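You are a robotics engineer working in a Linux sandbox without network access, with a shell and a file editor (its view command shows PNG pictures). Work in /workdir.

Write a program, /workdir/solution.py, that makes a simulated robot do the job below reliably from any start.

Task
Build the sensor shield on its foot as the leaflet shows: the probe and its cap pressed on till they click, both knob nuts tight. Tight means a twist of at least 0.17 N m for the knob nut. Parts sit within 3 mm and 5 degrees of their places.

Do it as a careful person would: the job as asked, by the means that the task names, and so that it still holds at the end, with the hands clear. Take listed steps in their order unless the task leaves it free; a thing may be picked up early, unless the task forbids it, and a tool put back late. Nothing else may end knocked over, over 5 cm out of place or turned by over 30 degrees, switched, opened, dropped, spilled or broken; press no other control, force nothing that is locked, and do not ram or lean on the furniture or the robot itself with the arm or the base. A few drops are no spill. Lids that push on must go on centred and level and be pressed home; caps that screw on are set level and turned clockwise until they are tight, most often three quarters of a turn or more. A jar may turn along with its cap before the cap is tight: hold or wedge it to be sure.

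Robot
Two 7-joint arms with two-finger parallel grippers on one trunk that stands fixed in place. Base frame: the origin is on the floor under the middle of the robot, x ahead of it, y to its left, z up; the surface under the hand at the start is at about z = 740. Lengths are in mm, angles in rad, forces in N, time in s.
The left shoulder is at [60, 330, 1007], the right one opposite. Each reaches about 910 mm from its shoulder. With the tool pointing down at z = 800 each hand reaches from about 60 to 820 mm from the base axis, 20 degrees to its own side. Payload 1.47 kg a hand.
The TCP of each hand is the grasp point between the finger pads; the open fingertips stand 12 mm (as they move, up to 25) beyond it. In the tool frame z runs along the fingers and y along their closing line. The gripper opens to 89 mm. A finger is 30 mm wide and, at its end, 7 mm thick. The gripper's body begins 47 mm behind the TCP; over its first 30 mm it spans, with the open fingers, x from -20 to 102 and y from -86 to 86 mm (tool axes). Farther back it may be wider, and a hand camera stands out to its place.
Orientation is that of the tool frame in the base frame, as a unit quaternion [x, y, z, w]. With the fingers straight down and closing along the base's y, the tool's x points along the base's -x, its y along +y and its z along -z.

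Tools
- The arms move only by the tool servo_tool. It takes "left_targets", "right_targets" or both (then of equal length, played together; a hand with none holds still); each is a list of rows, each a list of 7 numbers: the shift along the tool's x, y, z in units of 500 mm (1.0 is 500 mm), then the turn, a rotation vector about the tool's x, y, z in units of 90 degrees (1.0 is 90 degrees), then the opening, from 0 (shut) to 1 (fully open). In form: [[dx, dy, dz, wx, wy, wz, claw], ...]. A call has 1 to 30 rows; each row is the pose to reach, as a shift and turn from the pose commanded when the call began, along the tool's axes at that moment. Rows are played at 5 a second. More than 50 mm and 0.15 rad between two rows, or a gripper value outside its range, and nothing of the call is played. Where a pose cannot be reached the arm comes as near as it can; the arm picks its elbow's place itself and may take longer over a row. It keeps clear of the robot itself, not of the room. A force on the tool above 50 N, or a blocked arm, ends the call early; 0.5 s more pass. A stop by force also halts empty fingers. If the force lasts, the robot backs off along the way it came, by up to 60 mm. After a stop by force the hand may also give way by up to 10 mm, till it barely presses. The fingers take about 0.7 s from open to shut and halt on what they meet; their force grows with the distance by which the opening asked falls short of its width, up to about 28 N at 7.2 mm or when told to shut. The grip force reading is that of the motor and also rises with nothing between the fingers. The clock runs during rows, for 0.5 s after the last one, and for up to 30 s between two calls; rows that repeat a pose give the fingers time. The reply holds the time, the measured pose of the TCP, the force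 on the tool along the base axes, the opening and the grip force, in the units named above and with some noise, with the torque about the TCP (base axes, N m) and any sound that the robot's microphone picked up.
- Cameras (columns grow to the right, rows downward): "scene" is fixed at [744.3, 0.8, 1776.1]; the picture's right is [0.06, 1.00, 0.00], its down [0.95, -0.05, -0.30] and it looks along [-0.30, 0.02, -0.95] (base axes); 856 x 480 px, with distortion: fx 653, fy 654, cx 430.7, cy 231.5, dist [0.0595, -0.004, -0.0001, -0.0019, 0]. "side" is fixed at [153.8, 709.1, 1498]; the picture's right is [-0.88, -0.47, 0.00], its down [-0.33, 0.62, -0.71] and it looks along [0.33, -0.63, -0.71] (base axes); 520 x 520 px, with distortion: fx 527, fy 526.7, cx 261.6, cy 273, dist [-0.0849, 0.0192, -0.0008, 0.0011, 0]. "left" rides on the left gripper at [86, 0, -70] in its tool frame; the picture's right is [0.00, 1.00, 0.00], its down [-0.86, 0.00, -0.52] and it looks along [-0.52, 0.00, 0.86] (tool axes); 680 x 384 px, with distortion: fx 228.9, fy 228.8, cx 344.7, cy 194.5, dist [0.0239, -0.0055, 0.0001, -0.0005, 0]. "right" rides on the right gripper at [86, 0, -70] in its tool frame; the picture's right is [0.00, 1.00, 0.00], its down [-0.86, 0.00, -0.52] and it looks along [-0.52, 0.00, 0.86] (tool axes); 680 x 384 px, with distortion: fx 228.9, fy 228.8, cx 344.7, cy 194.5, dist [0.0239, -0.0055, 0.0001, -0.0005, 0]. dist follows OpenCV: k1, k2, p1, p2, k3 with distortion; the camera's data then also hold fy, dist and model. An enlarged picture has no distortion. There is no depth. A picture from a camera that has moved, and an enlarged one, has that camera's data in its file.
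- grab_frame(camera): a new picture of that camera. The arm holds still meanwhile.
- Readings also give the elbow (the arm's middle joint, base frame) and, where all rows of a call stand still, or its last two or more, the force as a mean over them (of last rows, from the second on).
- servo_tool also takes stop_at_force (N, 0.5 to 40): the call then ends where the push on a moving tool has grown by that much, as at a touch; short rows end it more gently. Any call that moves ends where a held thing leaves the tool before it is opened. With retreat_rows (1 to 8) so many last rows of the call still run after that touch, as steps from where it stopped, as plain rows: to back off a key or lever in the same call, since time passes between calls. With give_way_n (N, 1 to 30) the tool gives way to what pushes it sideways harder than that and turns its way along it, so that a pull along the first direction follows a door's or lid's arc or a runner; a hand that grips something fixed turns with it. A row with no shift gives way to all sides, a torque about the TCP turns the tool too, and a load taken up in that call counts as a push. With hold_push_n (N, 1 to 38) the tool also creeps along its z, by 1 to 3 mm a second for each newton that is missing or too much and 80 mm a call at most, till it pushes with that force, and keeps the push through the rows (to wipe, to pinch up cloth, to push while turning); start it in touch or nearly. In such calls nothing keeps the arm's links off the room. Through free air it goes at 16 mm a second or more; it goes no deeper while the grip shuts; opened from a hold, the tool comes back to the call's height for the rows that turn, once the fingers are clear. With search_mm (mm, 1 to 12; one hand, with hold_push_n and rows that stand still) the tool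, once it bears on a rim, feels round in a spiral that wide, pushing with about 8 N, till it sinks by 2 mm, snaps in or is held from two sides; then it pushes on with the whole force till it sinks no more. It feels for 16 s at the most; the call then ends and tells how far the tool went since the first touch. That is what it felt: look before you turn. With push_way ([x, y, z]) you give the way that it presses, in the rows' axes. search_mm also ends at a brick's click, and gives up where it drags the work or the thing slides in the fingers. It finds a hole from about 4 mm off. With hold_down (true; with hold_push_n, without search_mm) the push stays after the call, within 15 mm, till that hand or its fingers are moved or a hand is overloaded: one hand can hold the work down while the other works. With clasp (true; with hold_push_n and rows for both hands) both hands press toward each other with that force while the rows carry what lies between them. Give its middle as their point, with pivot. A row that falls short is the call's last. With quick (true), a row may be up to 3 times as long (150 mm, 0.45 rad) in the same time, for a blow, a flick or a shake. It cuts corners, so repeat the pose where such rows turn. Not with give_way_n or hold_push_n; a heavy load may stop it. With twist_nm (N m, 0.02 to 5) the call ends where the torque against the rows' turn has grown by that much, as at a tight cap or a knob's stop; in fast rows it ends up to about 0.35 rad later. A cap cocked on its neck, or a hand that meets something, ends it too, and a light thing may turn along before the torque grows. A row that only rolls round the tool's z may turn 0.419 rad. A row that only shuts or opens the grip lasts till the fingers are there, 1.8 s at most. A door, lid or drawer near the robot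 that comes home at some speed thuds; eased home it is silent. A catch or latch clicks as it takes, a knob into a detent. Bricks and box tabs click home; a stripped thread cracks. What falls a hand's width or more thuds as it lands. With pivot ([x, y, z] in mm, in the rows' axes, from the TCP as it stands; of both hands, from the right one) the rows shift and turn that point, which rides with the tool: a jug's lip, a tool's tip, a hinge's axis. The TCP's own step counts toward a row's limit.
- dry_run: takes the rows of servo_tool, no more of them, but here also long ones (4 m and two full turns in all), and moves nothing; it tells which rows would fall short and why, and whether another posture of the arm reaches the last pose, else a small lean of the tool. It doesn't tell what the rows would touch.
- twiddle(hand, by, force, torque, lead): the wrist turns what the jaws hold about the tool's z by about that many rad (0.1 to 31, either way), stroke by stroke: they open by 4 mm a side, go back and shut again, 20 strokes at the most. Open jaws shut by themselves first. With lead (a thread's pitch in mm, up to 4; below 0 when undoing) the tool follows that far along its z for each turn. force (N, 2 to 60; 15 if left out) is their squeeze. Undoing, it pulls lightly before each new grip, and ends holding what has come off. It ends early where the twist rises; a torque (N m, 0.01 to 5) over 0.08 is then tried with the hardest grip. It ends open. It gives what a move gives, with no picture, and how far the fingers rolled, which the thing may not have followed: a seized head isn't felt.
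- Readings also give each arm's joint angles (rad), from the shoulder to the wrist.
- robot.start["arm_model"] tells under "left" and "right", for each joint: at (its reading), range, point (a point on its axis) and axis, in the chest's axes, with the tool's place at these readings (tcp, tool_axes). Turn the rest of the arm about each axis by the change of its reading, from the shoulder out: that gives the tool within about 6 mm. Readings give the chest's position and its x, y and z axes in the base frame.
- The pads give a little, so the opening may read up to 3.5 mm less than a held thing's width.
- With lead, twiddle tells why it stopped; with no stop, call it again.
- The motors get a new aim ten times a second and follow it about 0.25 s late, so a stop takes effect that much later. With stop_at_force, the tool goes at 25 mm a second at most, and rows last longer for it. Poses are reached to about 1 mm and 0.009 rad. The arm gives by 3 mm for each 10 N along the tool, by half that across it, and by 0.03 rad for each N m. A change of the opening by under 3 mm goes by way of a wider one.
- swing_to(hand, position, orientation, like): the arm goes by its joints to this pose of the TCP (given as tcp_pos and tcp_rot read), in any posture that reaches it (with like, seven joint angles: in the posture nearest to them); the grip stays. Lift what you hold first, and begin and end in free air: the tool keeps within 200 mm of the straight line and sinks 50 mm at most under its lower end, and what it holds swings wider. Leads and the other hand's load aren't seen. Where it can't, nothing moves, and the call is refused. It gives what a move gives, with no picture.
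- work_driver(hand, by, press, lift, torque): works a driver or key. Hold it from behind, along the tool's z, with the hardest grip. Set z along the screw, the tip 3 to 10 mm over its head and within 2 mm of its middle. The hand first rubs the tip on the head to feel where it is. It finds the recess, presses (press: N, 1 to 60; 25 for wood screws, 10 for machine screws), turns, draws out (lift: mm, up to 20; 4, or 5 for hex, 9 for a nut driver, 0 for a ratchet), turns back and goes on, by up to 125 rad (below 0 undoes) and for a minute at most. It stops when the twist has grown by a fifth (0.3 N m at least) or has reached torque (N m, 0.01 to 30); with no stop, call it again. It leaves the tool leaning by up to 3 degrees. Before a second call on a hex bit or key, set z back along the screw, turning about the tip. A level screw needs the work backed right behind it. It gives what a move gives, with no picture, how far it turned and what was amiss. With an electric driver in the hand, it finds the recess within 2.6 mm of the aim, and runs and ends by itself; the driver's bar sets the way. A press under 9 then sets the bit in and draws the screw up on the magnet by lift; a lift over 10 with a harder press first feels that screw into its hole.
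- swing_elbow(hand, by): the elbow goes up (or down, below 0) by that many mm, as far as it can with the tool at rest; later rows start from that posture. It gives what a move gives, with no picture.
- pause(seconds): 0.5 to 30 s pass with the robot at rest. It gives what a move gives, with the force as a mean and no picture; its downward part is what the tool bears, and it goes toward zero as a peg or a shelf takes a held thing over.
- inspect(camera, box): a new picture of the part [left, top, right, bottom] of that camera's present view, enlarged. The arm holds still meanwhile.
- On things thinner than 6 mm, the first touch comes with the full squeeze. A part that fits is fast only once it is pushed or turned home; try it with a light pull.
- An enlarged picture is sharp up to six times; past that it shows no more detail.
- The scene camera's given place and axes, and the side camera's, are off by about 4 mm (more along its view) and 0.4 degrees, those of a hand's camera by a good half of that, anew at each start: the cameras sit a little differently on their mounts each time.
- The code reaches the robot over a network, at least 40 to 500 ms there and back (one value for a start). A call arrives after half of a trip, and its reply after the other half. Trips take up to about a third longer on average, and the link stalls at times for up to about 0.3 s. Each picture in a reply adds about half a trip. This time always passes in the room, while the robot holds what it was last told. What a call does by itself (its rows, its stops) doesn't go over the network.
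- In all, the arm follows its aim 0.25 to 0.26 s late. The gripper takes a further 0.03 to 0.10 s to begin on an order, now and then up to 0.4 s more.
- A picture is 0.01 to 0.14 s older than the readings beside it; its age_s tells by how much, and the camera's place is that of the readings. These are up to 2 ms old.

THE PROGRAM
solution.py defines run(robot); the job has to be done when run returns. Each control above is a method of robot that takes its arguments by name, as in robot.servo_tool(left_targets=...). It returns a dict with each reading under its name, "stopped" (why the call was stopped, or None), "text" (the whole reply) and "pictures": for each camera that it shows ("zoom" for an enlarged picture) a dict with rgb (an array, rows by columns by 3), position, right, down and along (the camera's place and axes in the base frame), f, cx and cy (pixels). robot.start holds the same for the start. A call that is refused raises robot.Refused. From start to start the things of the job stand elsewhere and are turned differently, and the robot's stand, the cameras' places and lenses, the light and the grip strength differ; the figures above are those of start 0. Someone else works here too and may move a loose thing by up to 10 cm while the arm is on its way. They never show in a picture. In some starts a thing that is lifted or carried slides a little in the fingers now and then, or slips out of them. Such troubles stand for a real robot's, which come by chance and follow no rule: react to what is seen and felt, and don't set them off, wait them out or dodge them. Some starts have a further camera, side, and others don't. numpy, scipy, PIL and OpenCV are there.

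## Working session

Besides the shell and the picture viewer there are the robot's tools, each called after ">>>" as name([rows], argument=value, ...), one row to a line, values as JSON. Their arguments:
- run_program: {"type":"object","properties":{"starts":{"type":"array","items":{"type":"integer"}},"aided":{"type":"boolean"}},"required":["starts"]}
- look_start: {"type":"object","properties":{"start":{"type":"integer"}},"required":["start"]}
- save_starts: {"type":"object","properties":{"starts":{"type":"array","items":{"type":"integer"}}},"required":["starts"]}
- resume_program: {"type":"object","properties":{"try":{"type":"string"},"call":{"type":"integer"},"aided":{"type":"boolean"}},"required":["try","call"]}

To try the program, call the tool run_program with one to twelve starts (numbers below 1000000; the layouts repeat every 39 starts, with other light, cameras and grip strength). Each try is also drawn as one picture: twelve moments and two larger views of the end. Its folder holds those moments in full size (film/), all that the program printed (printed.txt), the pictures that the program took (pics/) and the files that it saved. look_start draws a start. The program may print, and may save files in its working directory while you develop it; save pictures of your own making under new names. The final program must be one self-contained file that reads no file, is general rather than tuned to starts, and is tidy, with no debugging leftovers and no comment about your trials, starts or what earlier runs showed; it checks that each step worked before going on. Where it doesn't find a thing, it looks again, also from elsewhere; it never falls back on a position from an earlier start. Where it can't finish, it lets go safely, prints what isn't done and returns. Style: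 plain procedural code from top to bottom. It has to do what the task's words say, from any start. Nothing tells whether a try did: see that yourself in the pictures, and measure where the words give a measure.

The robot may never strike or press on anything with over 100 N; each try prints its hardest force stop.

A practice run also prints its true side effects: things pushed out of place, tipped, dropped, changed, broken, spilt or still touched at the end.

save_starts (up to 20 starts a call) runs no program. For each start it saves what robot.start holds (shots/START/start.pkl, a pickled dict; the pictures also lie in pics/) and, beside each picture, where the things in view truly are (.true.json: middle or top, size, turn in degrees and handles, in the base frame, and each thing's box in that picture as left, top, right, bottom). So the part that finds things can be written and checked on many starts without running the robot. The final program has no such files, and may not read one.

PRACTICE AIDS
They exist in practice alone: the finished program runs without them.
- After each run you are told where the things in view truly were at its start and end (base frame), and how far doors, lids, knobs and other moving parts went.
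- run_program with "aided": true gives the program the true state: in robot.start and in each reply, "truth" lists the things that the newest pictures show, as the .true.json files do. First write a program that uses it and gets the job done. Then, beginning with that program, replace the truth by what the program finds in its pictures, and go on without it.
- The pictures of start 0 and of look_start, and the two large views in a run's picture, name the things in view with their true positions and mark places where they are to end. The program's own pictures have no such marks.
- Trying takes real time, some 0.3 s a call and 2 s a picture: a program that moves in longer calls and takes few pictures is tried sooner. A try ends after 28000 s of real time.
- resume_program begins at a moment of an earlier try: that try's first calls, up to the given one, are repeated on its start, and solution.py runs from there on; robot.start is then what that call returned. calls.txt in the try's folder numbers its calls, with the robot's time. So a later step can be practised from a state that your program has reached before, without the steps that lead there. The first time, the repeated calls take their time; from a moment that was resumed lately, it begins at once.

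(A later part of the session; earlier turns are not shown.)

>>> run_program(starts=[5,7,8,9,12,13,15,19,20,22,23,25], aided=true)

```text
start 5: the program ran to its end; ended at 232 s after 120 calls; force stops 0; side effects: none; picture: runs/019_start5/film.png
truly, at the start (base frame, mm): shield spacer middle [567.0, 204.0, 759.0], turned -156.0 degrees; shield spacer middle [633.0, 60.0, 759.0], turned 176.0 degrees; louvre ring middle [435.0, 285.0, 763.0], turned -90.0 degrees; shield spacer middle [356.0, 188.0, 759.0], turned -171.0 degrees; shield spacer middle [662.0, 125.0, 759.0], turned 91.0 degrees; louvre ring middle [435.0, 435.0, 763.0], turned -90.0 degrees; shield spacer middle [374.0, -7.0, 759.0], turned 84.0 degrees; shield spacer middle [691.0, -145.0, 748.0], turned -135.0 degrees; louvre ring middle [585.0, 285.0, 763.0], turned -90.0 degrees; shield spacer middle [328.0, -52.0, 748.0], turned -13.0 degrees; shield spacer middle [471.0, -299.0, 748.0], turned -67.0 degrees; louvre ring middle [585.0, 435.0, 763.0], turned -90.0 degrees; shield spacer middle [322.0, -239.0, 746.0], turned -89.0 degrees; shield spacer middle [341.0, -293.0, 748.0], turned 70.0 degrees; shield roof middle [580.0, -50.0, 764.0], turned -90.0 degrees; temperature probe middle [445.0, 8.0, 775.0], turned 133.0 degrees
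truly, at the end (base frame, mm): shield spacer middle [567.0, 204.0, 759.0], turned -156.0 degrees; shield spacer middle [633.0, 60.0, 759.0], turned 176.0 degrees; louvre ring middle [435.0, 285.0, 763.0], turned -90.0 degrees; shield spacer middle [356.0, 188.0, 759.0], turned -171.0 degrees; shield spacer middle [662.0, 125.0, 759.0], turned 91.0 degrees; louvre ring middle [435.0, 435.0, 763.0], turned -90.0 degrees; shield spacer middle [374.0, -7.0, 759.0], turned 84.0 degrees; shield spacer middle [691.0, -145.0, 748.0], turned -135.0 degrees; louvre ring middle [585.0, 285.0, 763.0], turned -90.0 degrees; shield spacer middle [328.0, -52.0, 748.0], turned -13.0 degrees; shield spacer middle [471.0, -299.0, 748.0], turned -67.0 degrees; louvre ring middle [585.0, 435.0, 763.0], turned -90.0 degrees; shield spacer middle [322.0, -239.0, 746.0], turned -89.0 degrees; shield spacer middle [341.0, -293.0, 748.0], turned 70.0 degrees; shield roof middle [580.0, -50.0, 764.0], turned -90.0 degrees; temperature probe middle [530.0, 120.0, 791.0], turned 103.0 degrees
clicks 2

start 7: the program ran to its end; ended at 229 s after 124 calls; force stops 0; side effects: none; picture: runs/019_start7/film.png
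truly, at the start (base frame, mm): shield spacer middle [338.0, -180.0, 748.0], turned 108.0 degrees; shield spacer middle [338.0, 310.0, 748.0], turned 121.0 degrees; louvre ring middle [435.0, 335.0, 763.0], turned -90.0 degrees; shield spacer middle [665.0, 126.0, 759.0], turned 48.0 degrees; shield spacer middle [404.0, -219.0, 759.0], turned -44.0 degrees; louvre ring middle [435.0, 485.0, 763.0], turned -90.0 degrees; shield spacer middle [336.0, -31.0, 748.0], turned 151.0 degrees; shield spacer middle [430.0, -25.0, 759.0], turned 127.0 degrees; louvre ring middle [585.0, 335.0, 763.0], turned -90.0 degrees; shield spacer middle [377.0, 30.0, 759.0], turned -86.0 degrees; shield spacer middle [655.0, 92.0, 759.0], turned 8.0 degrees; louvre ring middle [585.0, 485.0, 763.0], turned -90.0 degrees; shield spacer middle [334.0, -217.0, 748.0], turned 15.0 degrees; shield spacer middle [493.0, 20.0, 759.0], turned -96.0 degrees; shield roof middle [580.0, 0.0, 764.0], turned -90.0 degrees; temperature probe middle [326.0, -109.0, 764.0], turned 34.0 degrees
truly, at the end (base frame, mm): shield spacer middle [338.0, -180.0, 748.0], turned 108.0 degrees; shield spacer middle [338.0, 310.0, 748.0], turned 121.0 degrees; louvre ring middle [435.0, 335.0, 763.0], turned -90.0 degrees; shield spacer middle [665.0, 126.0, 759.0], turned 48.0 degrees; shield spacer middle [404.0, -219.0, 759.0], turned -44.0 degrees; louvre ring middle [435.0, 485.0, 763.0], turned -90.0 degrees; shield spacer middle [336.0, -31.0, 748.0], turned 151.0 degrees; shield spacer middle [430.0, -25.0, 759.0], turned 127.0 degrees; louvre ring middle [585.0, 335.0, 763.0], turned -90.0 degrees; shield spacer middle [377.0, 30.0, 759.0], turned -86.0 degrees; shield spacer middle [655.0, 92.0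, 759.0], turned 8.0 degrees; louvre ring middle [585.0, 485.0, 763.0], turned -90.0 degrees; shield spacer middle [334.0, -217.0, 748.0], turned 15.0 degrees; shield spacer middle [493.0, 20.0, 759.0], turned -96.0 degrees; shield roof middle [580.0, 0.0, 764.0], turned -90.0 degrees; temperature probe middle [530.0, 170.0, 791.0], turned -51.0 degrees
clicks 2

start 8: the program ran to its end; ended at 251 s after 122 calls; force stops 0; side effects: none; picture: runs/019_start8/film.png
truly, at the start (base frame, mm): shield spacer middle [335.0, 135.0, 746.0], turned -75.0 degrees; shield spacer middle [450.0, 36.0, 759.0], turned 180.0 degrees; louvre ring middle [398.0, 224.0, 763.0], turned 97.0 degrees; shield spacer middle [498.0, 222.0, 759.0], turned 24.0 degrees; shield spacer middle [623.0, 31.0, 759.0], turned 174.0 degrees; louvre ring middle [435.0, 385.0, 763.0], turned -90.0 degrees; shield spacer middle [324.0, -76.0, 748.0], turned 16.0 degrees; shield spacer middle [614.0, 129.0, 759.0], turned 119.0 degrees; louvre ring middle [585.0, 235.0, 763.0], turned -90.0 degrees; shield spacer middle [684.0, -167.0, 748.0], turned 46.0 degrees; shield spacer middle [435.0, -339.0, 748.0], turned -94.0 degrees; louvre ring middle [585.0, 385.0, 763.0], turned -90.0 degrees; shield spacer middle [467.0, -149.0, 759.0], turned -5.0 degrees; shield spacer middle [683.0, -276.0, 748.0], turned -19.0 degrees; shield roof middle [574.0, -76.0, 764.0], turned -177.0 degrees; temperature probe middle [481.0, -60.0, 775.0], turned 170.0 degrees
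truly, at the end (base frame, mm): shield spacer middle [335.0, 135.0, 746.0], turned -75.0 degrees; shield spacer middle [450.0, 36.0, 759.0], turned 180.0 degrees; louvre ring middle [398.0, 224.0, 763.0], turned 97.0 degrees; shield spacer middle [498.0, 222.0, 759.0], turned 24.0 degrees; shield spacer middle [623.0, 31.0, 759.0], turned 174.0 degrees; louvre ring middle [435.0, 385.0, 763.0], turned -90.0 degrees; shield spacer middle [324.0, -76.0, 748.0], turned 16.0 degrees; shield spacer middle [614.0, 129.0, 759.0], turned 119.0 degrees; louvre ring middle [585.0, 235.0, 763.0], turned -90.0 degrees; shield spacer middle [684.0, -167.0, 748.0], turned 46.0 degrees; shield spacer middle [435.0, -339.0, 748.0], turned -94.0 degrees; louvre ring middle [585.0, 385.0, 763.0], turned -90.0 degrees; shield spacer middle [467.0, -149.0, 759.0], turned -5.0 degrees; shield spacer middle [683.0, -276.0, 748.0], turned -19.0 degrees; shield roof middle [574.0, -76.0, 764.0], turned -177.0 degrees; temperature probe middle [530.0, 70.0, 791.0], turned 154.0 degrees
clicks 2

start 9: the program ran to its end; ended at 230 s after 112 calls; force stops 0; side effects: none; picture: runs/019_start9/film.png
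truly, at the start (base frame, mm): shield spacer middle [328.0, -308.0, 748.0], turned 120.0 degrees; shield spacer middle [659.0, 9.0, 759.0], turned 106.0 degrees; louvre ring middle [435.0, 135.0, 763.0], turned -90.0 degrees; shield spacer middle [688.0, -292.0, 748.0], turned 180.0 degrees; shield spacer middle [663.0, -154.0, 759.0], turned -55.0 degrees; louvre ring middle [435.0, 285.0, 763.0], turned -90.0 degrees; shield spacer middle [337.0, 27.0, 748.0], turned 41.0 degrees; shield spacer middle [481.0, -200.0, 759.0], turned 75.0 degrees; louvre ring middle [585.0, 135.0, 763.0], turned -90.0 degrees; shield spacer middle [328.0, -116.0, 748.0], turned 124.0 degrees; shield spacer middle [364.0, -185.0, 759.0], turned 64.0 degrees; louvre ring middle [585.0, 285.0, 763.0], turned -90.0 degrees; shield spacer middle [680.0, -338.0, 748.0], turned -6.0 degrees; shield spacer middle [459.0, -422.0, 759.0], turned 67.0 degrees; shield roof middle [580.0, -200.0, 764.0], turned -90.0 degrees; temperature probe middle [332.0, 195.0, 764.0], turned -79.0 degrees
truly, at the end (base frame, mm): shield spacer middle [328.0, -308.0, 748.0], turned 120.0 degrees; shield spacer middle [659.0, 9.0, 759.0], turned 106.0 degrees; louvre ring middle [435.0, 135.0, 763.0], turned -90.0 degrees; shield spacer middle [688.0, -292.0, 748.0], turned 180.0 degrees; shield spacer middle [663.0, -154.0, 759.0], turned -55.0 degrees; louvre ring middle [435.0, 285.0, 763.0], turned -90.0 degrees; shield spacer middle [337.0, 27.0, 748.0], turned 41.0 degrees; shield spacer middle [481.0, -200.0, 759.0], turned 75.0 degrees; louvre ring middle [585.0, 135.0, 763.0], turned -90.0 degrees; shield spacer middle [328.0, -116.0, 748.0], turned 124.0 degrees; shield spacer middle [364.0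, -185.0, 759.0], turned 64.0 degrees; louvre ring middle [585.0, 285.0, 763.0], turned -90.0 degrees; shield spacer middle [680.0, -338.0, 748.0], turned -6.0 degrees; shield spacer middle [459.0, -422.0, 759.0], turned 67.0 degrees; shield roof middle [580.0, -200.0, 764.0], turned -90.0 degrees; temperature probe middle [530.0, -30.0, 791.0], turned -139.0 degrees
clicks 2

start 12: the program ran to its end; ended at 377 s after 256 calls; force stops 0; side effects: none; picture: runs/019_start12/film.png
truly, at the start (base frame, mm): shield spacer middle [434.0, -46.0, 759.0], turned -176.0 degrees; shield spacer middle [360.0, 125.0, 759.0], turned -54.0 degrees; louvre ring middle [385.0, 235.0, 763.0], turned -90.0 degrees; shield spacer middle [278.0, -221.0, 748.0], turned 75.0 degrees; shield spacer middle [280.0, 26.0, 746.0], turned -91.0 degrees; louvre ring middle [385.0, 385.0, 763.0], turned -90.0 degrees; shield spacer middle [628.0, -168.0, 748.0], turned -14.0 degrees; shield spacer middle [395.0, 108.0, 759.0], turned 43.0 degrees; louvre ring middle [535.0, 235.0, 763.0], turned -90.0 degrees; shield spacer middle [275.0, -156.0, 748.0], turned -68.0 degrees; shield spacer middle [604.0, -319.0, 759.0], turned -105.0 degrees; louvre ring middle [535.0, 385.0, 763.0], turned -90.0 degrees; shield spacer middle [379.0, -341.0, 746.0], turned -7.0 degrees; shield spacer middle [277.0, -20.0, 746.0], turned -98.0 degrees; shield roof middle [530.0, -100.0, 764.0], turned -90.0 degrees; temperature probe middle [368.0, -116.0, 775.0], turned 177.0 degrees
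truly, at the end (base frame, mm): shield spacer middle [434.0, -46.0, 759.0], turned -176.0 degrees; shield spacer middle [360.0, 125.0, 759.0], turned -54.0 degrees; louvre ring middle [385.0, 235.0, 763.0], turned -90.0 degrees; shield spacer middle [278.0, -221.0, 748.0], turned 75.0 degrees; shield spacer middle [280.0, 26.0, 746.0], turned -91.0 degrees; louvre ring middle [385.0, 385.0, 763.0], turned -90.0 degrees; shield spacer middle [628.0, -168.0, 748.0], turned -14.0 degrees; shield spacer middle [395.0, 108.0, 759.0], turned 43.0 degrees; louvre ring middle [535.0, 235.0, 763.0], turned -90.0 degrees; shield spacer middle [275.0, -156.0, 748.0], turned -68.0 degrees; shield spacer middle [604.0, -319.0, 759.0], turned -105.0 degrees; louvre ring middle [535.0, 385.0, 763.0], turned -90.0 degrees; shield spacer middle [379.0, -341.0, 746.0], turned -7.0 degrees; shield spacer middle [277.0, -20.0, 746.0], turned -98.0 degrees; shield roof middle [530.0, -100.0, 764.0], turned -90.0 degrees; temperature probe middle [480.0, 70.0, 791.0], turned 147.0 degrees
clicks 1

start 13: the program ran to its end; ended at 523 s after 306 calls; force stops 0; side effects: none; picture: runs/019_start13/film.png
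truly, at the start (base frame, mm): shield spacer middle [339.0, 144.0, 748.0], turned 70.0 degrees; shield spacer middle [511.0, -223.0, 759.0], turned -32.0 degrees; louvre ring middle [435.0, 235.0, 763.0], turned -90.0 degrees; shield spacer middle [324.0, 26.0, 748.0], turned 104.0 degrees; shield spacer middle [682.0, -293.0, 748.0], turned 11.0 degrees; louvre ring middle [435.0, 385.0, 763.0], turned -90.0 degrees; shield spacer middle [330.0, -328.0, 748.0], turned 36.0 degrees; shield spacer middle [393.0, -70.0, 759.0], turned 18.0 degrees; louvre ring middle [585.0, 235.0, 763.0], turned -90.0 degrees; shield spacer middle [555.0, -19.0, 759.0], turned -61.0 degrees; shield spacer middle [486.0, -70.0, 759.0], turned -26.0 degrees; louvre ring middle [585.0, 385.0, 763.0], turned -90.0 degrees; shield spacer middle [380.0, -342.0, 746.0], turned 0.0 degrees; shield spacer middle [337.0, -213.0, 746.0], turned -106.0 degrees; shield roof middle [580.0, -100.0, 764.0], turned -90.0 degrees; temperature probe middle [439.0, -49.0, 775.0], turned 14.0 degrees
truly, at the end (base frame, mm): shield spacer middle [339.0, 144.0, 748.0], turned 70.0 degrees; shield spacer middle [511.0, -223.0, 759.0], turned -32.0 degrees; louvre ring middle [435.0, 235.0, 763.0], turned -90.0 degrees; shield spacer middle [324.0, 26.0, 748.0], turned 104.0 degrees; shield spacer middle [682.0, -293.0, 748.0], turned 11.0 degrees; louvre ring middle [435.0, 385.0, 763.0], turned -90.0 degrees; shield spacer middle [330.0, -328.0, 748.0], turned 36.0 degrees; shield spacer middle [393.0, -70.0, 759.0], turned 18.0 degrees; louvre ring middle [585.0, 235.0, 763.0], turned -90.0 degrees; shield spacer middle [555.0, -19.0, 759.0], turned -61.0 degrees; shield spacer middle [486.0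, -70.0, 759.0], turned -26.0 degrees; louvre ring middle [585.0, 385.0, 763.0], turned -90.0 degrees; shield spacer middle [380.0, -342.0, 746.0], turned 0.0 degrees; shield spacer middle [337.0, -213.0, 746.0], turned -106.0 degrees; shield roof middle [580.0, -100.0, 764.0], turned -90.0 degrees; temperature probe middle [528.0, 68.0, 791.0], turned -7.0 degrees
Trying again: the left camera cannot make out the rods.
clicks 1

start 15: the program ran to its end; ended at 397 s after 262 calls; force stops 0; side effects: none; picture: runs/019_start15/film.png
truly, at the start (base frame, mm): shield spacer middle [276.0, -249.0, 748.0], turned 73.0 degrees; shield spacer middle [541.0, -191.0, 759.0], turned -25.0 degrees; louvre ring middle [385.0, 285.0, 763.0], turned -90.0 degrees; shield spacer middle [430.0, 35.0, 759.0], turned -90.0 degrees; shield spacer middle [451.0, -294.0, 748.0], turned 3.0 degrees; louvre ring middle [385.0, 435.0, 763.0], turned -90.0 degrees; shield spacer middle [637.0, -161.0, 748.0], turned -81.0 degrees; shield spacer middle [330.0, -3.0, 759.0], turned -147.0 degrees; louvre ring middle [535.0, 285.0, 763.0], turned -90.0 degrees; shield spacer middle [411.0, -303.0, 748.0], turned 146.0 degrees; shield spacer middle [285.0, -222.0, 746.0], turned -90.0 degrees; louvre ring middle [535.0, 435.0, 763.0], turned -90.0 degrees; shield spacer middle [414.0, -94.0, 759.0], turned -104.0 degrees; shield spacer middle [444.0, -21.0, 759.0], turned 75.0 degrees; shield roof middle [530.0, -50.0, 764.0], turned -90.0 degrees; temperature probe middle [274.0, 11.0, 764.0], turned -159.0 degrees
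truly, at the end (base frame, mm): shield spacer middle [276.0, -249.0, 748.0], turned 73.0 degrees; shield spacer middle [541.0, -191.0, 759.0], turned -25.0 degrees; louvre ring middle [385.0, 285.0, 763.0], turned -90.0 degrees; shield spacer middle [430.0, 35.0, 759.0], turned -90.0 degrees; shield spacer middle [451.0, -294.0, 748.0], turned 3.0 degrees; louvre ring middle [385.0, 435.0, 763.0], turned -90.0 degrees; shield spacer middle [637.0, -161.0, 748.0], turned -81.0 degrees; shield spacer middle [330.0, -3.0, 759.0], turned -147.0 degrees; louvre ring middle [535.0, 285.0, 763.0], turned -90.0 degrees; shield spacer middle [411.0, -303.0, 748.0], turned 146.0 degrees; shield spacer middle [285.0, -222.0, 746.0], turned -90.0 degrees; louvre ring middle [535.0, 435.0, 763.0], turned -90.0 degrees; shield spacer middle [414.0, -94.0, 759.0], turned -104.0 degrees; shield spacer middle [444.0, -21.0, 759.0], turned 75.0 degrees; shield roof middle [530.0, -50.0, 764.0], turned -90.0 degrees; temperature probe middle [477.0, 118.0, 791.0], turned 125.0 degrees
clicks 1

start 19: the program ran to its end; ended at 382 s after 150 calls; force stops 0; side effects: none; picture: runs/019_start19/film.png
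truly, at the start (base frame, mm): shield spacer middle [583.0, -80.0, 746.0], turned 89.0 degrees; shield spacer middle [409.0, -236.0, 759.0], turned 75.0 degrees; louvre ring middle [299.0, 278.0, 763.0], turned 169.0 degrees; shield spacer middle [334.0, -26.0, 759.0], turned 148.0 degrees; shield spacer middle [224.0, 133.0, 746.0], turned 80.0 degrees; louvre ring middle [335.0, 435.0, 763.0], turned -90.0 degrees; shield spacer middle [562.0, -20.0, 759.0], turned -70.0 degrees; shield spacer middle [242.0, -122.0, 746.0], turned 89.0 degrees; louvre ring middle [485.0, 285.0, 763.0], turned -90.0 degrees; shield spacer middle [342.0, -266.0, 759.0], turned -72.0 degrees; shield spacer middle [230.0, 0.0, 748.0], turned 60.0 degrees; louvre ring middle [485.0, 435.0, 763.0], turned -90.0 degrees; shield spacer middle [260.0, -301.0, 748.0], turned 44.0 degrees; shield spacer middle [408.0, -291.0, 748.0], turned -124.0 degrees; shield roof middle [480.0, -50.0, 764.0], turned -90.0 degrees; temperature probe middle [226.0, 73.0, 748.0], turned -90.0 degrees
truly, at the end (base frame, mm): shield spacer middle [583.0, -80.0, 746.0], turned 89.0 degrees; shield spacer middle [409.0, -236.0, 759.0], turned 75.0 degrees; louvre ring middle [299.0, 278.0, 763.0], turned 169.0 degrees; shield spacer middle [334.0, -26.0, 759.0], turned 148.0 degrees; shield spacer middle [224.0, 133.0, 746.0], turned 80.0 degrees; louvre ring middle [335.0, 435.0, 763.0], turned -90.0 degrees; shield spacer middle [562.0, -20.0, 759.0], turned -70.0 degrees; shield spacer middle [242.0, -122.0, 746.0], turned 89.0 degrees; louvre ring middle [485.0, 285.0, 763.0], turned -90.0 degrees; shield spacer middle [342.0, -266.0, 759.0], turned -72.0 degrees; shield spacer middle [230.0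, 0.0, 748.0], turned 60.0 degrees; louvre ring middle [485.0, 435.0, 763.0], turned -90.0 degrees; shield spacer middle [260.0, -301.0, 748.0], turned 44.0 degrees; shield spacer middle [408.0, -291.0, 748.0], turned -124.0 degrees; shield roof middle [480.0, -50.0, 764.0], turned -90.0 degrees; temperature probe middle [435.0, 115.0, 789.0], turned 8.0 degrees
Trying the probe again: the right hand was stopped on its way.
Stopped no probe is found that a hand can take
clicks 0

start 20: the program ran to its end; ended at 420 s after 266 calls; force stops 0; side effects: none; picture: runs/019_start20/film.png
truly, at the start (base frame, mm): shield spacer middle [569.0, -387.0, 748.0], turned 13.0 degrees; shield spacer middle [732.0, -217.0, 748.0], turned -109.0 degrees; louvre ring middle [485.0, 185.0, 763.0], turned -90.0 degrees; shield spacer middle [491.0, 8.0, 759.0], turned -134.0 degrees; shield spacer middle [668.0, 32.0, 759.0], turned 102.0 degrees; louvre ring middle [485.0, 335.0, 763.0], turned -90.0 degrees; shield spacer middle [386.0, -28.0, 748.0], turned -127.0 degrees; shield spacer middle [730.0, -297.0, 748.0], turned 115.0 degrees; louvre ring middle [635.0, 185.0, 763.0], turned -90.0 degrees; shield spacer middle [471.0, -147.0, 759.0], turned 158.0 degrees; shield spacer middle [548.0, -130.0, 759.0], turned -145.0 degrees; louvre ring middle [635.0, 335.0, 763.0], turned -90.0 degrees; shield spacer middle [433.0, -400.0, 746.0], turned 7.0 degrees; shield spacer middle [436.0, -117.0, 759.0], turned 100.0 degrees; shield roof middle [630.0, -150.0, 764.0], turned -90.0 degrees; temperature probe middle [531.0, -65.0, 775.0], turned -119.0 degrees
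truly, at the end (base frame, mm): shield spacer middle [569.0, -387.0, 748.0], turned 13.0 degrees; shield spacer middle [732.0, -217.0, 748.0], turned -109.0 degrees; louvre ring middle [485.0, 185.0, 763.0], turned -90.0 degrees; shield spacer middle [491.0, 8.0, 759.0], turned -134.0 degrees; shield spacer middle [668.0, 32.0, 759.0], turned 102.0 degrees; louvre ring middle [485.0, 335.0, 763.0], turned -90.0 degrees; shield spacer middle [386.0, -28.0, 748.0], turned -127.0 degrees; shield spacer middle [730.0, -297.0, 748.0], turned 115.0 degrees; louvre ring middle [635.0, 185.0, 763.0], turned -90.0 degrees; shield spacer middle [471.0, -147.0, 759.0], turned 158.0 degrees; shield spacer middle [548.0, -130.0, 759.0], turned -145.0 degrees; louvre ring middle [635.0, 335.0, 763.0], turned -90.0 degrees; shield spacer middle [433.0, -400.0, 746.0], turned 7.0 degrees; shield spacer middle [436.0, -117.0, 759.0], turned 100.0 degrees; shield roof middle [630.0, -150.0, 764.0], turned -90.0 degrees; temperature probe middle [578.0, 18.0, 791.0], turned 177.0 degrees
clicks 1

start 22: the program ran to its end; ended at 270 s after 118 calls; force stops 0; side effects: none; picture: runs/019_start22/film.png
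truly, at the start (base frame, mm): shield spacer middle [701.0, -10.0, 759.0], turned 52.0 degrees; shield spacer middle [564.0, 150.0, 759.0], turned -175.0 degrees; louvre ring middle [426.0, 200.0, 763.0], turned 3.0 degrees; shield spacer middle [691.0, 65.0, 759.0], turned 132.0 degrees; shield spacer middle [428.0, -104.0, 759.0], turned 159.0 degrees; louvre ring middle [485.0, 385.0, 763.0], turned -90.0 degrees; shield spacer middle [514.0, -84.0, 759.0], turned -175.0 degrees; shield spacer middle [757.0, -186.0, 748.0], turned -167.0 degrees; louvre ring middle [635.0, 235.0, 763.0], turned -90.0 degrees; shield spacer middle [409.0, -56.0, 759.0], turned -84.0 degrees; shield spacer middle [484.0, -312.0, 759.0], turned -172.0 degrees; louvre ring middle [635.0, 385.0, 763.0], turned -90.0 degrees; shield spacer middle [378.0, -48.0, 748.0], turned 126.0 degrees; shield spacer middle [612.0, -320.0, 759.0], turned -12.0 degrees; shield roof middle [630.0, -100.0, 764.0], turned -90.0 degrees; temperature probe middle [483.0, 2.0, 775.0], turned 36.0 degrees
truly, at the end (base frame, mm): shield spacer middle [701.0, -10.0, 759.0], turned 52.0 degrees; shield spacer middle [564.0, 150.0, 759.0], turned -175.0 degrees; louvre ring middle [426.0, 200.0, 763.0], turned 3.0 degrees; shield spacer middle [691.0, 65.0, 759.0], turned 132.0 degrees; shield spacer middle [428.0, -104.0, 759.0], turned 159.0 degrees; louvre ring middle [485.0, 385.0, 763.0], turned -90.0 degrees; shield spacer middle [514.0, -84.0, 759.0], turned -175.0 degrees; shield spacer middle [757.0, -186.0, 748.0], turned -167.0 degrees; louvre ring middle [635.0, 235.0, 763.0], turned -90.0 degrees; shield spacer middle [409.0, -56.0, 759.0], turned -84.0 degrees; shield spacer middle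 [484.0, -312.0, 759.0], turned -172.0 degrees; louvre ring middle [635.0, 385.0, 763.0], turned -90.0 degrees; shield spacer middle [378.0, -48.0, 748.0], turned 126.0 degrees; shield spacer middle [612.0, -320.0, 759.0], turned -12.0 degrees; shield roof middle [630.0, -100.0, 764.0], turned -90.0 degrees; temperature probe middle [580.0, 70.0, 791.0], turned 22.0 degrees
clicks 2

start 23: the program ran to its end; ended at 412 s after 281 calls; force stops 0; side effects: none; picture: runs/019_start23/film.png
truly, at the start (base frame, mm): shield spacer middle [337.0, 31.0, 748.0], turned 172.0 degrees; shield spacer middle [336.0, 248.0, 748.0], turned -83.0 degrees; louvre ring middle [435.0, 285.0, 763.0], turned -90.0 degrees; shield spacer middle [327.0, -204.0, 746.0], turned 93.0 degrees; shield spacer middle [387.0, -48.0, 759.0], turned 82.0 degrees; louvre ring middle [435.0, 435.0, 763.0], turned -90.0 degrees; shield spacer middle [701.0, -195.0, 748.0], turned 138.0 degrees; shield spacer middle [549.0, -273.0, 759.0], turned -106.0 degrees; louvre ring middle [585.0, 285.0, 763.0], turned -90.0 degrees; shield spacer middle [644.0, 37.0, 759.0], turned 32.0 degrees; shield spacer middle [442.0, 40.0, 759.0], turned -41.0 degrees; louvre ring middle [585.0, 435.0, 763.0], turned -90.0 degrees; shield spacer middle [464.0, -66.0, 759.0], turned -11.0 degrees; shield spacer middle [592.0, -222.0, 759.0], turned -111.0 degrees; shield roof middle [580.0, -50.0, 764.0], turned -90.0 degrees; temperature probe middle [426.0, 180.0, 775.0], turned -164.0 degrees
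truly, at the end (base frame, mm): shield spacer middle [337.0, 31.0, 748.0], turned 172.0 degrees; shield spacer middle [336.0, 248.0, 748.0], turned -83.0 degrees; louvre ring middle [435.0, 285.0, 763.0], turned -90.0 degrees; shield spacer middle [327.0, -204.0, 746.0], turned 93.0 degrees; shield spacer middle [387.0, -48.0, 759.0], turned 82.0 degrees; louvre ring middle [435.0, 435.0, 763.0], turned -90.0 degrees; shield spacer middle [701.0, -195.0, 748.0], turned 138.0 degrees; shield spacer middle [549.0, -273.0, 759.0], turned -106.0 degrees; louvre ring middle [585.0, 285.0, 763.0], turned -90.0 degrees; shield spacer middle [644.0, 37.0, 759.0], turned 32.0 degrees; shield spacer middle [442.0, 40.0, 759.0], turned -41.0 degrees; louvre ring middle [585.0, 435.0, 763.0], turned -90.0 degrees; shield spacer middle [464.0, -66.0, 759.0], turned -11.0 degrees; shield spacer middle [592.0, -222.0, 759.0], turned -111.0 degrees; shield roof middle [580.0, -50.0, 764.0], turned -90.0 degrees; temperature probe middle [531.0, 121.0, 791.0], turned -166.0 degrees
clicks 1

start 25: the program ran to its end; ended at 238 s after 124 calls; force stops 0; side effects: none; picture: runs/019_start25/film.png
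truly, at the start (base frame, mm): shield spacer middle [237.0, 251.0, 748.0], turned 27.0 degrees; shield spacer middle [562.0, 53.0, 759.0], turned -68.0 degrees; louvre ring middle [335.0, 285.0, 763.0], turned -90.0 degrees; shield spacer middle [380.0, -83.0, 759.0], turned 8.0 degrees; shield spacer middle [593.0, -214.0, 748.0], turned -107.0 degrees; louvre ring middle [335.0, 435.0, 763.0], turned -90.0 degrees; shield spacer middle [238.0, 162.0, 748.0], turned 19.0 degrees; shield spacer middle [371.0, -270.0, 759.0], turned -16.0 degrees; louvre ring middle [485.0, 285.0, 763.0], turned -90.0 degrees; shield spacer middle [240.0, -72.0, 746.0], turned -89.0 degrees; shield spacer middle [426.0, -272.0, 759.0], turned 112.0 degrees; louvre ring middle [485.0, 435.0, 763.0], turned -90.0 degrees; shield spacer middle [397.0, -37.0, 759.0], turned 93.0 degrees; shield spacer middle [228.0, -185.0, 748.0], turned -11.0 degrees; shield roof middle [480.0, -50.0, 764.0], turned -90.0 degrees; temperature probe middle [522.0, 51.0, 775.0], turned 8.0 degrees
truly, at the end (base frame, mm): shield spacer middle [237.0, 251.0, 748.0], turned 27.0 degrees; shield spacer middle [562.0, 53.0, 759.0], turned -68.0 degrees; louvre ring middle [335.0, 285.0, 763.0], turned -90.0 degrees; shield spacer middle [380.0, -83.0, 759.0], turned 8.0 degrees; shield spacer middle [593.0, -214.0, 748.0], turned -107.0 degrees; louvre ring middle [335.0, 435.0, 763.0], turned -90.0 degrees; shield spacer middle [238.0, 162.0, 748.0], turned 19.0 degrees; shield spacer middle [371.0, -270.0, 759.0], turned -16.0 degrees; louvre ring middle [485.0, 285.0, 763.0], turned -90.0 degrees; shield spacer middle [240.0, -72.0, 746.0], turned -89.0 degrees; shield spacer middle [426.0, -272.0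, 759.0], turned 112.0 degrees; louvre ring middle [485.0, 435.0, 763.0], turned -90.0 degrees; shield spacer middle [397.0, -37.0, 759.0], turned 93.0 degrees; shield spacer middle [228.0, -185.0, 748.0], turned -11.0 degrees; shield roof middle [480.0, -50.0, 764.0], turned -90.0 degrees; temperature probe middle [430.0, 120.0, 791.0], turned 7.0 degrees
clicks 2
```

```bash
cd /workdir; awk '/line_up.*cap/{f=1} f' runs/019_start12/o.txt | grep -v "^settle" | sed 's/^yielding t[0-9]* c[0-9]* v[0-9]*/y/' | cut -c1-150 | head -150
```

```text
line_up t164 c84 v23 right cap [343.9 -76.5 765. ] 0.59 way [270   0   0  10] -> press yaw -135 tilt 0 cost 1.2
seen_in_hand t169 c88 v24  d [-0.7 -0.1 -0. ] rot [-0. -0.  0.] score 0.57 offset [ 0.14 -1.39  0.83]
pick_up t170 c89 v24 w 18.4 held [-0.5 -0.1 33.8]
shift_foot t174 c93 v25  [0.09 0.09] -0.05 -> [480.17  69.49] 89.9
seen_in_hand t176 c95 v26  d [ 0.  -0.   0.1] rot [-0. -0.  0.] score 0.55 offset [ 0.01 -1.14  0.73]
feel_down t182 c98 v26 True h 1.5 F [0.6, -0.2, 0.0]
y -1.2 F [-0.1, 0.3, 0.7] T [0.0, 0.0, -0.02] [479.9  69.4 828.1]
y -1.2 F [0.4, -0.2, 1.5] T [0.0, 0.01, 0.02] [480.1  69.5 827.9]
y -1.2 F [-0.8, -0.4, 3.7] T [-0.02, 0.02, -0.02] [480.2  69.6 827.8]
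y -1.2 F [-1.2, -2.3, 5.7] T [-0.03, 0.06, 0.0] [480.5  69.9 827.9]
y -1.2 F [-0.7, -1.2, 6.8] T [-0.06, 0.02, 0.0] [480.4  69.9 827.9]
y -1.2 F [-0.6, 0.0, 8.0] T [-0.02, 0.07, -0.01] [480.5  69.7 827.9]
y -1.2 F [-1.7, -0.5, 9.5] T [-0.04, 0.07, 0.02] [480.6  69.7 827.8]
   > yielding<push_home<press_on [191.7, 106] [480.3  69.6 826.9] F [-0.7, -2.4, 9.7] T [-0.07, 0.05, -0.02] w 18.4  {'heard': 'snap'}
y -1.2 F [-0.7, -2.4, 9.7] T [-0.07, 0.05, -0.02] [480.3  69.6 826.9]
y 2.5 F [0.7, 1.4, 4.7] T [0.03, -0.03, -0.04] [480.2  69.5 826.9]
push_home t193 c107 v26 True clicks 2 F [0.7, 1.4, 4.7] z [480.21  69.46 826.93]
press_on t193 c107 v26 off [-0.1 -0.  -1. ] F [0.7, 1.4, 4.7] w 18.4
POP EXPERIMENT [480.21  69.46 826.93]
y -1.5 F [0.1, -0.6, 8.2] T [0.03, -0.01, 0.01] [480.4  69.6 826.9]
y -1.5 F [-0.4, -1.0, 10.0] T [-0.03, 0.03, 0.01] [480.4  69.6 826.9]
y -1.5 F [-2.3, -1.9, 12.2] T [-0.01, 0.05, 0.0] [480.4  69.7 826.9]
y -1.5 F [-2.9, -2.6, 14.9] T [-0.01, 0.06, -0.02] [480.5  69.7 826.8]
  side 1 [-2.9, -1.4, 14.9] [-0.04, 0.09, 0.0] [480.5  69.7 826.8]
  side 2 [-2.1, -1.1, 13.2] [-0.08, 0.09, -0.02] [480.5  69.7 826.7]
  side 3 [-4.0, -0.5, 14.1] [-0.02, 0.09, -0.02] [480.7  69.7 826.7]
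  side 4 [-3.3, -1.5, 12.8] [-0.03, 0.05, 0.01] [480.7  69.7 826.6]
  side 5 [-4.4, 0.9, 14.1] [0.03, 0.06, 0.03] [480.8  69.7 826.6]
  side 6 [-5.2, 1.1, 14.6] [0.03, 0.07, 0.01] [480.8  69.7 826.6]
  side 7 [-4.5, 0.8, 14.8] [0.03, 0.04, 0.03] [480.8  69.5 826.5]
   > press_on<put<do_step [206.8, 119] [481.7  69.5 826.1] F [-4.2, 1.0, 13.5] T [0.09, 0.19, 0.0] w 18.4  {'heard': 'pop'}
  side 8 [-4.2, 1.0, 13.5] [0.09, 0.19, 0.0] [481.7  69.5 826.1]
POPPED 1 h -1.7652052247333359
y -1.2 F [-0.6, -2.1, 14.6] T [-0.06, 0.02, -0.01] [481.3  70.  826.1]
y -1.2 F [-0.8, -1.6, 16.7] T [-0.03, 0.04, -0.01] [481.2  69.9 826. ]
y -1.2 F [-2.2, -1.9, 19.1] T [-0.07, 0.13, 0.02] [481.4  70.1 826. ]
y -1.2 F [-2.3, -2.3, 19.5] T [-0.08, 0.11, 0.04] [481.3  70.1 826. ]
y -1.2 F [-1.9, -1.3, 21.0] T [-0.01, 0.09, -0.01] [481.1  69.8 826. ]
y -1.2 F [-1.6, -1.4, 21.7] T [-0.03, 0.11, 0.01] [481.2  69.8 826. ]
y -1.2 F [-1.4, -2.4, 24.1] T [-0.1, 0.12, -0.01] [481.   69.8 825.9]
y 2.5 F [1.1, 1.5, 19.6] T [0.03, 0.03, 0.01] [480.8  69.3 826. ]
y 2.5 F [0.2, 0.0, 17.0] T [0.02, -0.02, 0.01] [480.8  69.2 826. ]
y 2.5 F [2.5, 2.4, 12.3] T [0.17, -0.09, -0.01] [480.5  68.8 826.1]
y 2.5 F [1.4, 2.0, 9.0] T [0.12, -0.08, -0.02] [480.4  69.  826.2]
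y 2.5 F [2.7, 2.0, 6.6] T [0.14, -0.16, 0.0] [480.1  69.  826.3]
y 2.2 F [2.3, 3.5, 2.1] T [0.18, -0.11, 0.0] [480.   68.8 826.4]
push_home t223 c133 v26 False clicks 1 F [2.3, 3.5, 2.1] z [480.01  68.76 826.43]
lifted 7.638631552958145 1 [0.0, 0.0, 0.1]
   > lower<feel_down<press_on [226.9, 136] [478.8  67.4 833.1] F [-0.1, -0.2, 0.0] T [0.08, 0.0, -0.01] w 18.4 row 6: FORCE {}
feel_down t229 c138 v27 True h 2.6 F [2.2, 2.0, 2.2]
y -1.2 F [0.7, -0.2, 1.7] T [0.0, -0.04, 0.01] [478.9  67.4 828.1]
y -1.2 F [-0.7, 1.9, 2.1] T [0.11, 0.0, -0.02] [479.1  67.2 828. ]
y -1.2 F [0.1, 1.4, 5.4] T [0.07, -0.02, 0.03] [478.9  67.1 827.2]
y -1.2 F [-0.6, -0.4, 6.6] T [-0.02, 0.09, 0.01] [479.4  67.7 826.7]
y -1.2 F [-0.6, 0.4, 7.7] T [-0.03, 0.06, 0.01] [479.3  67.5 826.7]
y -1.2 F [-1.1, -0.4, 9.5] T [-0.07, 0.1, 0.01] [479.5  67.7 826.6]
y -1.2 F [-2.0, -0.2, 9.5] T [-0.09, 0.14, -0.03] [479.5  67.8 826.6]
y -1.2 F [-2.9, -1.4, 13.3] T [-0.1, 0.17, -0.01] [479.7  68.1 826.4]
y -1.2 F [-1.3, -1.2, 14.3] T [-0.11, 0.17, 0.01] [479.6  68.2 826.4]
y -1.2 F [-1.5, -0.7, 15.8] T [-0.11, 0.1, 0.03] [479.5  68.2 826.4]
y -1.2 F [-1.8, -1.3, 17.7] T [-0.15, 0.14, 0.0] [479.7  68.6 826.4]
y -1.2 F [-1.7, -0.6, 18.0] T [-0.12, 0.13, -0.04] [479.6  68.4 826.4]
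y -1.2 F [-1.3, -0.4, 19.3] T [-0.09, 0.12, -0.01] [479.7  68.4 826.4]
y -1.2 F [-1.5, -2.2, 20.4] T [-0.13, 0.11, -0.02] [480.   69.  826.3]
y -1.2 F [-2.0, -1.4, 21.0] T [-0.1, 0.09, -0.01] [480.   69.  826.3]
y -1.2 F [-1.1, -2.3, 24.1] T [-0.13, 0.08, -0.01] [479.8  69.  826.2]
y 2.5 F [0.1, 0.8, 20.9] T [-0.06, -0.01, -0.02] [479.6  68.6 826.3]
y 2.5 F [1.3, 2.8, 14.1] T [0.05, -0.09, 0.0] [479.4  68.3 826.3]
y 2.5 F [2.2, 2.2, 14.5] T [0.04, -0.09, 0.03] [479.2  68.3 826.3]
y 2.5 F [2.6, 2.5, 9.8] T [0.07, -0.12, 0.0] [479.3  68.5 826.4]
y 2.5 F [2.4, 2.5, 6.3] T [0.03, -0.06, 0.01] [479.4  68.5 826.5]
y 2.1 F [2.4, 1.5, 3.9] T [0.12, -0.06, -0.03] [479.6  68.5 826.6]
push_home t255 c160 v27 False clicks 1 F [2.4, 1.5, 3.9] z [479.61  68.48 826.58]
lifted 13.883251460018528 1 [0.4, 0.5, -0.1]
   > lower<feel_down<press_on [259.6, 163] [476.6  68.5 834.7] F [-0.4, -0.1, 1.1] T [-0.03, -0.02, 0.0] w 18.4 row 11: FORCE {}
   > lower<feel_down<press_on [261.1, 164] [476.9  68.  834.4] F [0.5, -0.9, 0.6] T [0.0, 0.0, 0.01] w 18.4 row 5: FORCE {}
   > lower<feel_down<press_on [262.7, 165] [477.6  68.  833.8] F [0.9, -0.1, 0.7] T [0.03, -0.03, 0.0] w 18.4 row 5: FORCE {}
y -1.2 F [1.5, 1.4, 2.1] T [0.02, -0.12, -0.02] [477.3  67.8 833.9]
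y -1.2 F [0.3, -0.9, 2.1] T [-0.02, -0.04, 0.02] [477.8  67.8 833.5]
y -1.2 F [-0.5, -1.7, 4.8] T [-0.03, -0.01, 0.0] [478.4  68.1 832.8]
y -1.2 F [2.7, 0.6, 0.5] T [0.01, -0.12, 0.0] [478.1  67.5 828.7]
feel_down t267 c169 v28 True h 0.8 F [2.7, 0.6, 0.5]
y -1.2 F [1.9, 0.3, 0.4] T [-0.01, -0.08, 0.01] [478.3  67.8 827.9]
y -1.2 F [0.2, -1.0, 2.5] T [-0.01, 0.01, 0.0] [478.4  67.9 827.6]
y -1.2 F [-1.0, 0.3, 4.4] T [-0.07, 0.02, 0.01] [478.4  67.9 827.3]
y -1.2 F [-0.1, -0.1, 4.6] T [-0.08, 0.07, 0.01] [478.7  67.9 826.6]
y -1.2 F [0.2, -0.4, 5.2] T [-0.04, 0.01, 0.02] [478.5  67.8 826.6]
y -1.2 F [-0.8, -1.5, 8.2] T [-0.1, 0.1, 0.0] [478.8  68.  826.5]
y -1.2 F [-2.5, -1.3, 10.3] T [-0.04, 0.11, -0.02] [478.9  67.8 826.5]
y -1.2 F [-2.8, -2.9, 11.8] T [-0.16, 0.11, 0.01] [479.   68.1 826.4]
y -1.2 F [-1.9, -1.5, 12.6] T [-0.08, 0.14, 0.03] [478.9  68.  826.4]
y -1.2 F [-0.3, -1.6, 13.9] T [-0.1, 0.09, 0.0] [478.7  67.8 826.4]
y -1.2 F [-0.9, -1.0, 14.8] T [-0.15, 0.1, 0.02] [478.7  67.9 826.3]
y -1.2 F [-1.3, -1.4, 18.7] T [-0.12, 0.14, -0.02] [478.9  67.9 826.3]
y -1.2 F [-1.2, -1.5, 19.4] T [-0.13, 0.1, 0.02] [478.7  67.8 826.3]
y -1.2 F [-0.9, -1.5, 20.3] T [-0.14, 0.14, -0.01] [478.8  67.9 826.2]
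y -1.2 F [0.2, -0.6, 20.9] T [-0.06, 0.1, 0.02] [479.   68.  826.1]
y -1.2 F [-1.0, -1.7, 21.9] T [-0.15, 0.07, 0.01] [479.1  68.5 826.2]
y -1.2 F [-1.5, -0.9, 23.5] T [-0.12, 0.11, 0.02] [479.3  68.6 826.1]
y 2.5 F [-0.5, 0.0, 20.2] T [-0.03, 0.07, -0.01] [479.1  68.4 826.2]
y 2.5 F [0.5, 1.2, 17.4] T [-0.04, 0.02, -0.03] [478.9  68.1 826.3]
y 2.5 F [2.5, 2.4, 12.7] T [0.1, -0.1, 0.02] [478.4  67.9 826.4]
y 2.5 F [1.7, 2.0, 10.8] T [0.11, -0.14, -0.01] [478.5  68.  826.4]
y 2.5 F [3.8, 3.0, 5.5] T [0.13, -0.12, -0.02] [478.5  67.9 826.5]
y 1.8 F [3.4, 2.0, 4.8] T [0.06, -0.14, -0.02] [478.4  68.1 826.6]
push_home t294 c192 v28 False clicks 1 F [3.4, 2.0, 4.8] z [478.38  68.14 826.61]
lifted 29.215250240018463 1 [-0.3, -0.6, 0.9]
feel_down t303 c195 v29 True h 2.6 F [2.2, 1.9, 1.0]
y -1.2 F [1.6, 0.4, 1.3] T [0.02, -0.06, -0.02] [477.6  66.9 828.5]
y -1.2 F [0.1, -0.8, 0.4] T [0.04, -0.04, -0.02] [477.8  67.  827.5]
y -1.2 F [0.4, 0.5, 1.8] T [0.02, -0.01, -0.02] [477.9  67.1 827. ]
y -1.2 F [-1.1, -0.4, 3.4] T [-0.01, 0.01, 0.01] [478.   67.  826.7]
y -1.2 F [-0.9, 0.4, 4.2] T [0.0, 0.07, 0.01] [478.3  66.8 826.4]
y -1.2 F [-0.9, -0.6, 6.0] T [-0.04, 0.04, 0.02] [478.2  67.  826.3]
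y -1.2 F [-1.3, -1.1, 8.1] T [-0.05, 0.06, -0.02] [478.2  66.9 826.2]
y -1.2 F [-2.0, -1.1, 9.2] T [-0.06, 0.1, 0.0] [478.3  66.9 826.2]
y -1.2 F [-1.9, -0.8, 10.1] T [-0.07, 0.09, -0.02] [478.1  66.9 826.2]
y -1.2 F [-2.1, -2.2, 12.3] T [-0.06, 0.09, 0.01] [478.1  67.1 826.2]
y -1.2 F [-0.8, -0.3, 12.6] T [-0.1, 0.09, 0.02] [477.9  67.1 826.2]
y -1.2 F [-1.3, -1.0, 14.8] T [-0.13, 0.11, 0.01] [478.   67.3 826.1]
y -1.2 F [-2.3, -2.1, 16.4] T [-0.17, 0.13, -0.01] [478.   67.3 826.1]
y -1.2 F [-2.0, -1.9, 19.1] T [-0.06, 0.16, -0.02] [477.9  67.2 826.1]
y -1.2 F [-1.6, -2.1, 21.1] T [-0.14, 0.12, 0.04] [478.   67.2 826. ]
y -1.2 F [-1.0, -1.0, 20.9] T [-0.12, 0.08, 0.01] [477.8  67.2 826. ]
y -1.2 F [-0.4, -2.2, 22.8] T [-0.15, 0.11, 0.01] [477.9  67.3 826. ]
y 2.5 F [-0.7, 0.3, 20.8] T [-0.02, 0.1, 0.02] [477.7  66.9 826. ]
y 2.5 F [1.6, 3.6, 15.4] T [0.12, -0.03, -0.01] [477.7  66.6 825.9]
y 2.5 F [3.3, 2.7, 10.6] T [0.09, -0.1, 0.01] [477.6  66.6 826. ]
y 2.5 F [2.0, 1.7, 7.8] T [0.08, -0.08, -0.02] [477.8  66.9 826.1]
y 2.5 F [3.1, 2.4, 4.3] T [0.09, -0.15, 0.01] [477.8  66.9 826.2]
push_home t329 c217 v29 False clicks 1 F [3.1, 2.4, 4.3] z [477.81  66.9  826.23]
NO RESNAP
sits_right t331 c220 v30 True
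do_step t331 c220 v30 checkpoint 2 built 3 real 629

shift_foot t336 c223 v31  [0.4  0.09] -0.05 -> [480.58  69.58] 89.9
come_over t341 c228 v31 right 2
y -1.2 F [0.5, 0.1, 3.6] T [-0.02, 0.0, -0.01] [481.5  69.3 847.3]
y -1.2 F [-0.1, -1.4, 6.0] T [-0.06, 0.03, 0.03] [481.8  69.6 847.2]
y -1.2 F [-0.5, -0.3, 7.4] T [-0.05, 0.04, 0.01] [482.3  69.4 847.1]
y -1.2 F [-0.7, -1.1, 8.7] T [-0.04, 0.02, -0.04] [482.1  69.7 847.1]
y -1.2 F [0.0, -0.3, 9.0] T [-0.06, -0.01, -0.01] [482.3  69.5 847. ]
y -1.2 F [0.1, -2.1, 11.8] T [-0.08, 0.01, 0.04] [482.8  70.1 846.9]
y -1.2 F [-1.0, -2.1, 12.5] T [-0.06, -0.01, -0.01] [482.6  69.8 846.8]
y -1.2 F [-1.0, -1.5, 14.4] T [-0.09, 0.0, -0.01] [482.7  69.8 846.8]
y -1.2 F [-0.4, -0.8, 14.7] T [-0.08, 0.0, 0.03] [483.   69.4 846.8]
y -1.2 F [-1.1, -2.0, 19.2] T [-0.1, 0.05, -0.01] [483.1  69.8 846.8]
y -1.2 F [-1.4, -2.3, 20.0] T [-0.08, 0.07, -0.01] [483.3  69.5 846.7]
y -1.2 F [-0.7, -1.6, 20.2] T [-0.05, 0.01, -0.03] [483.1  69.3 846.7]
y -1.2 F [-2.0, -1.8, 21.2] T [-0.08, 0.08, 0.02] [483.7  69.3 846.6]
```

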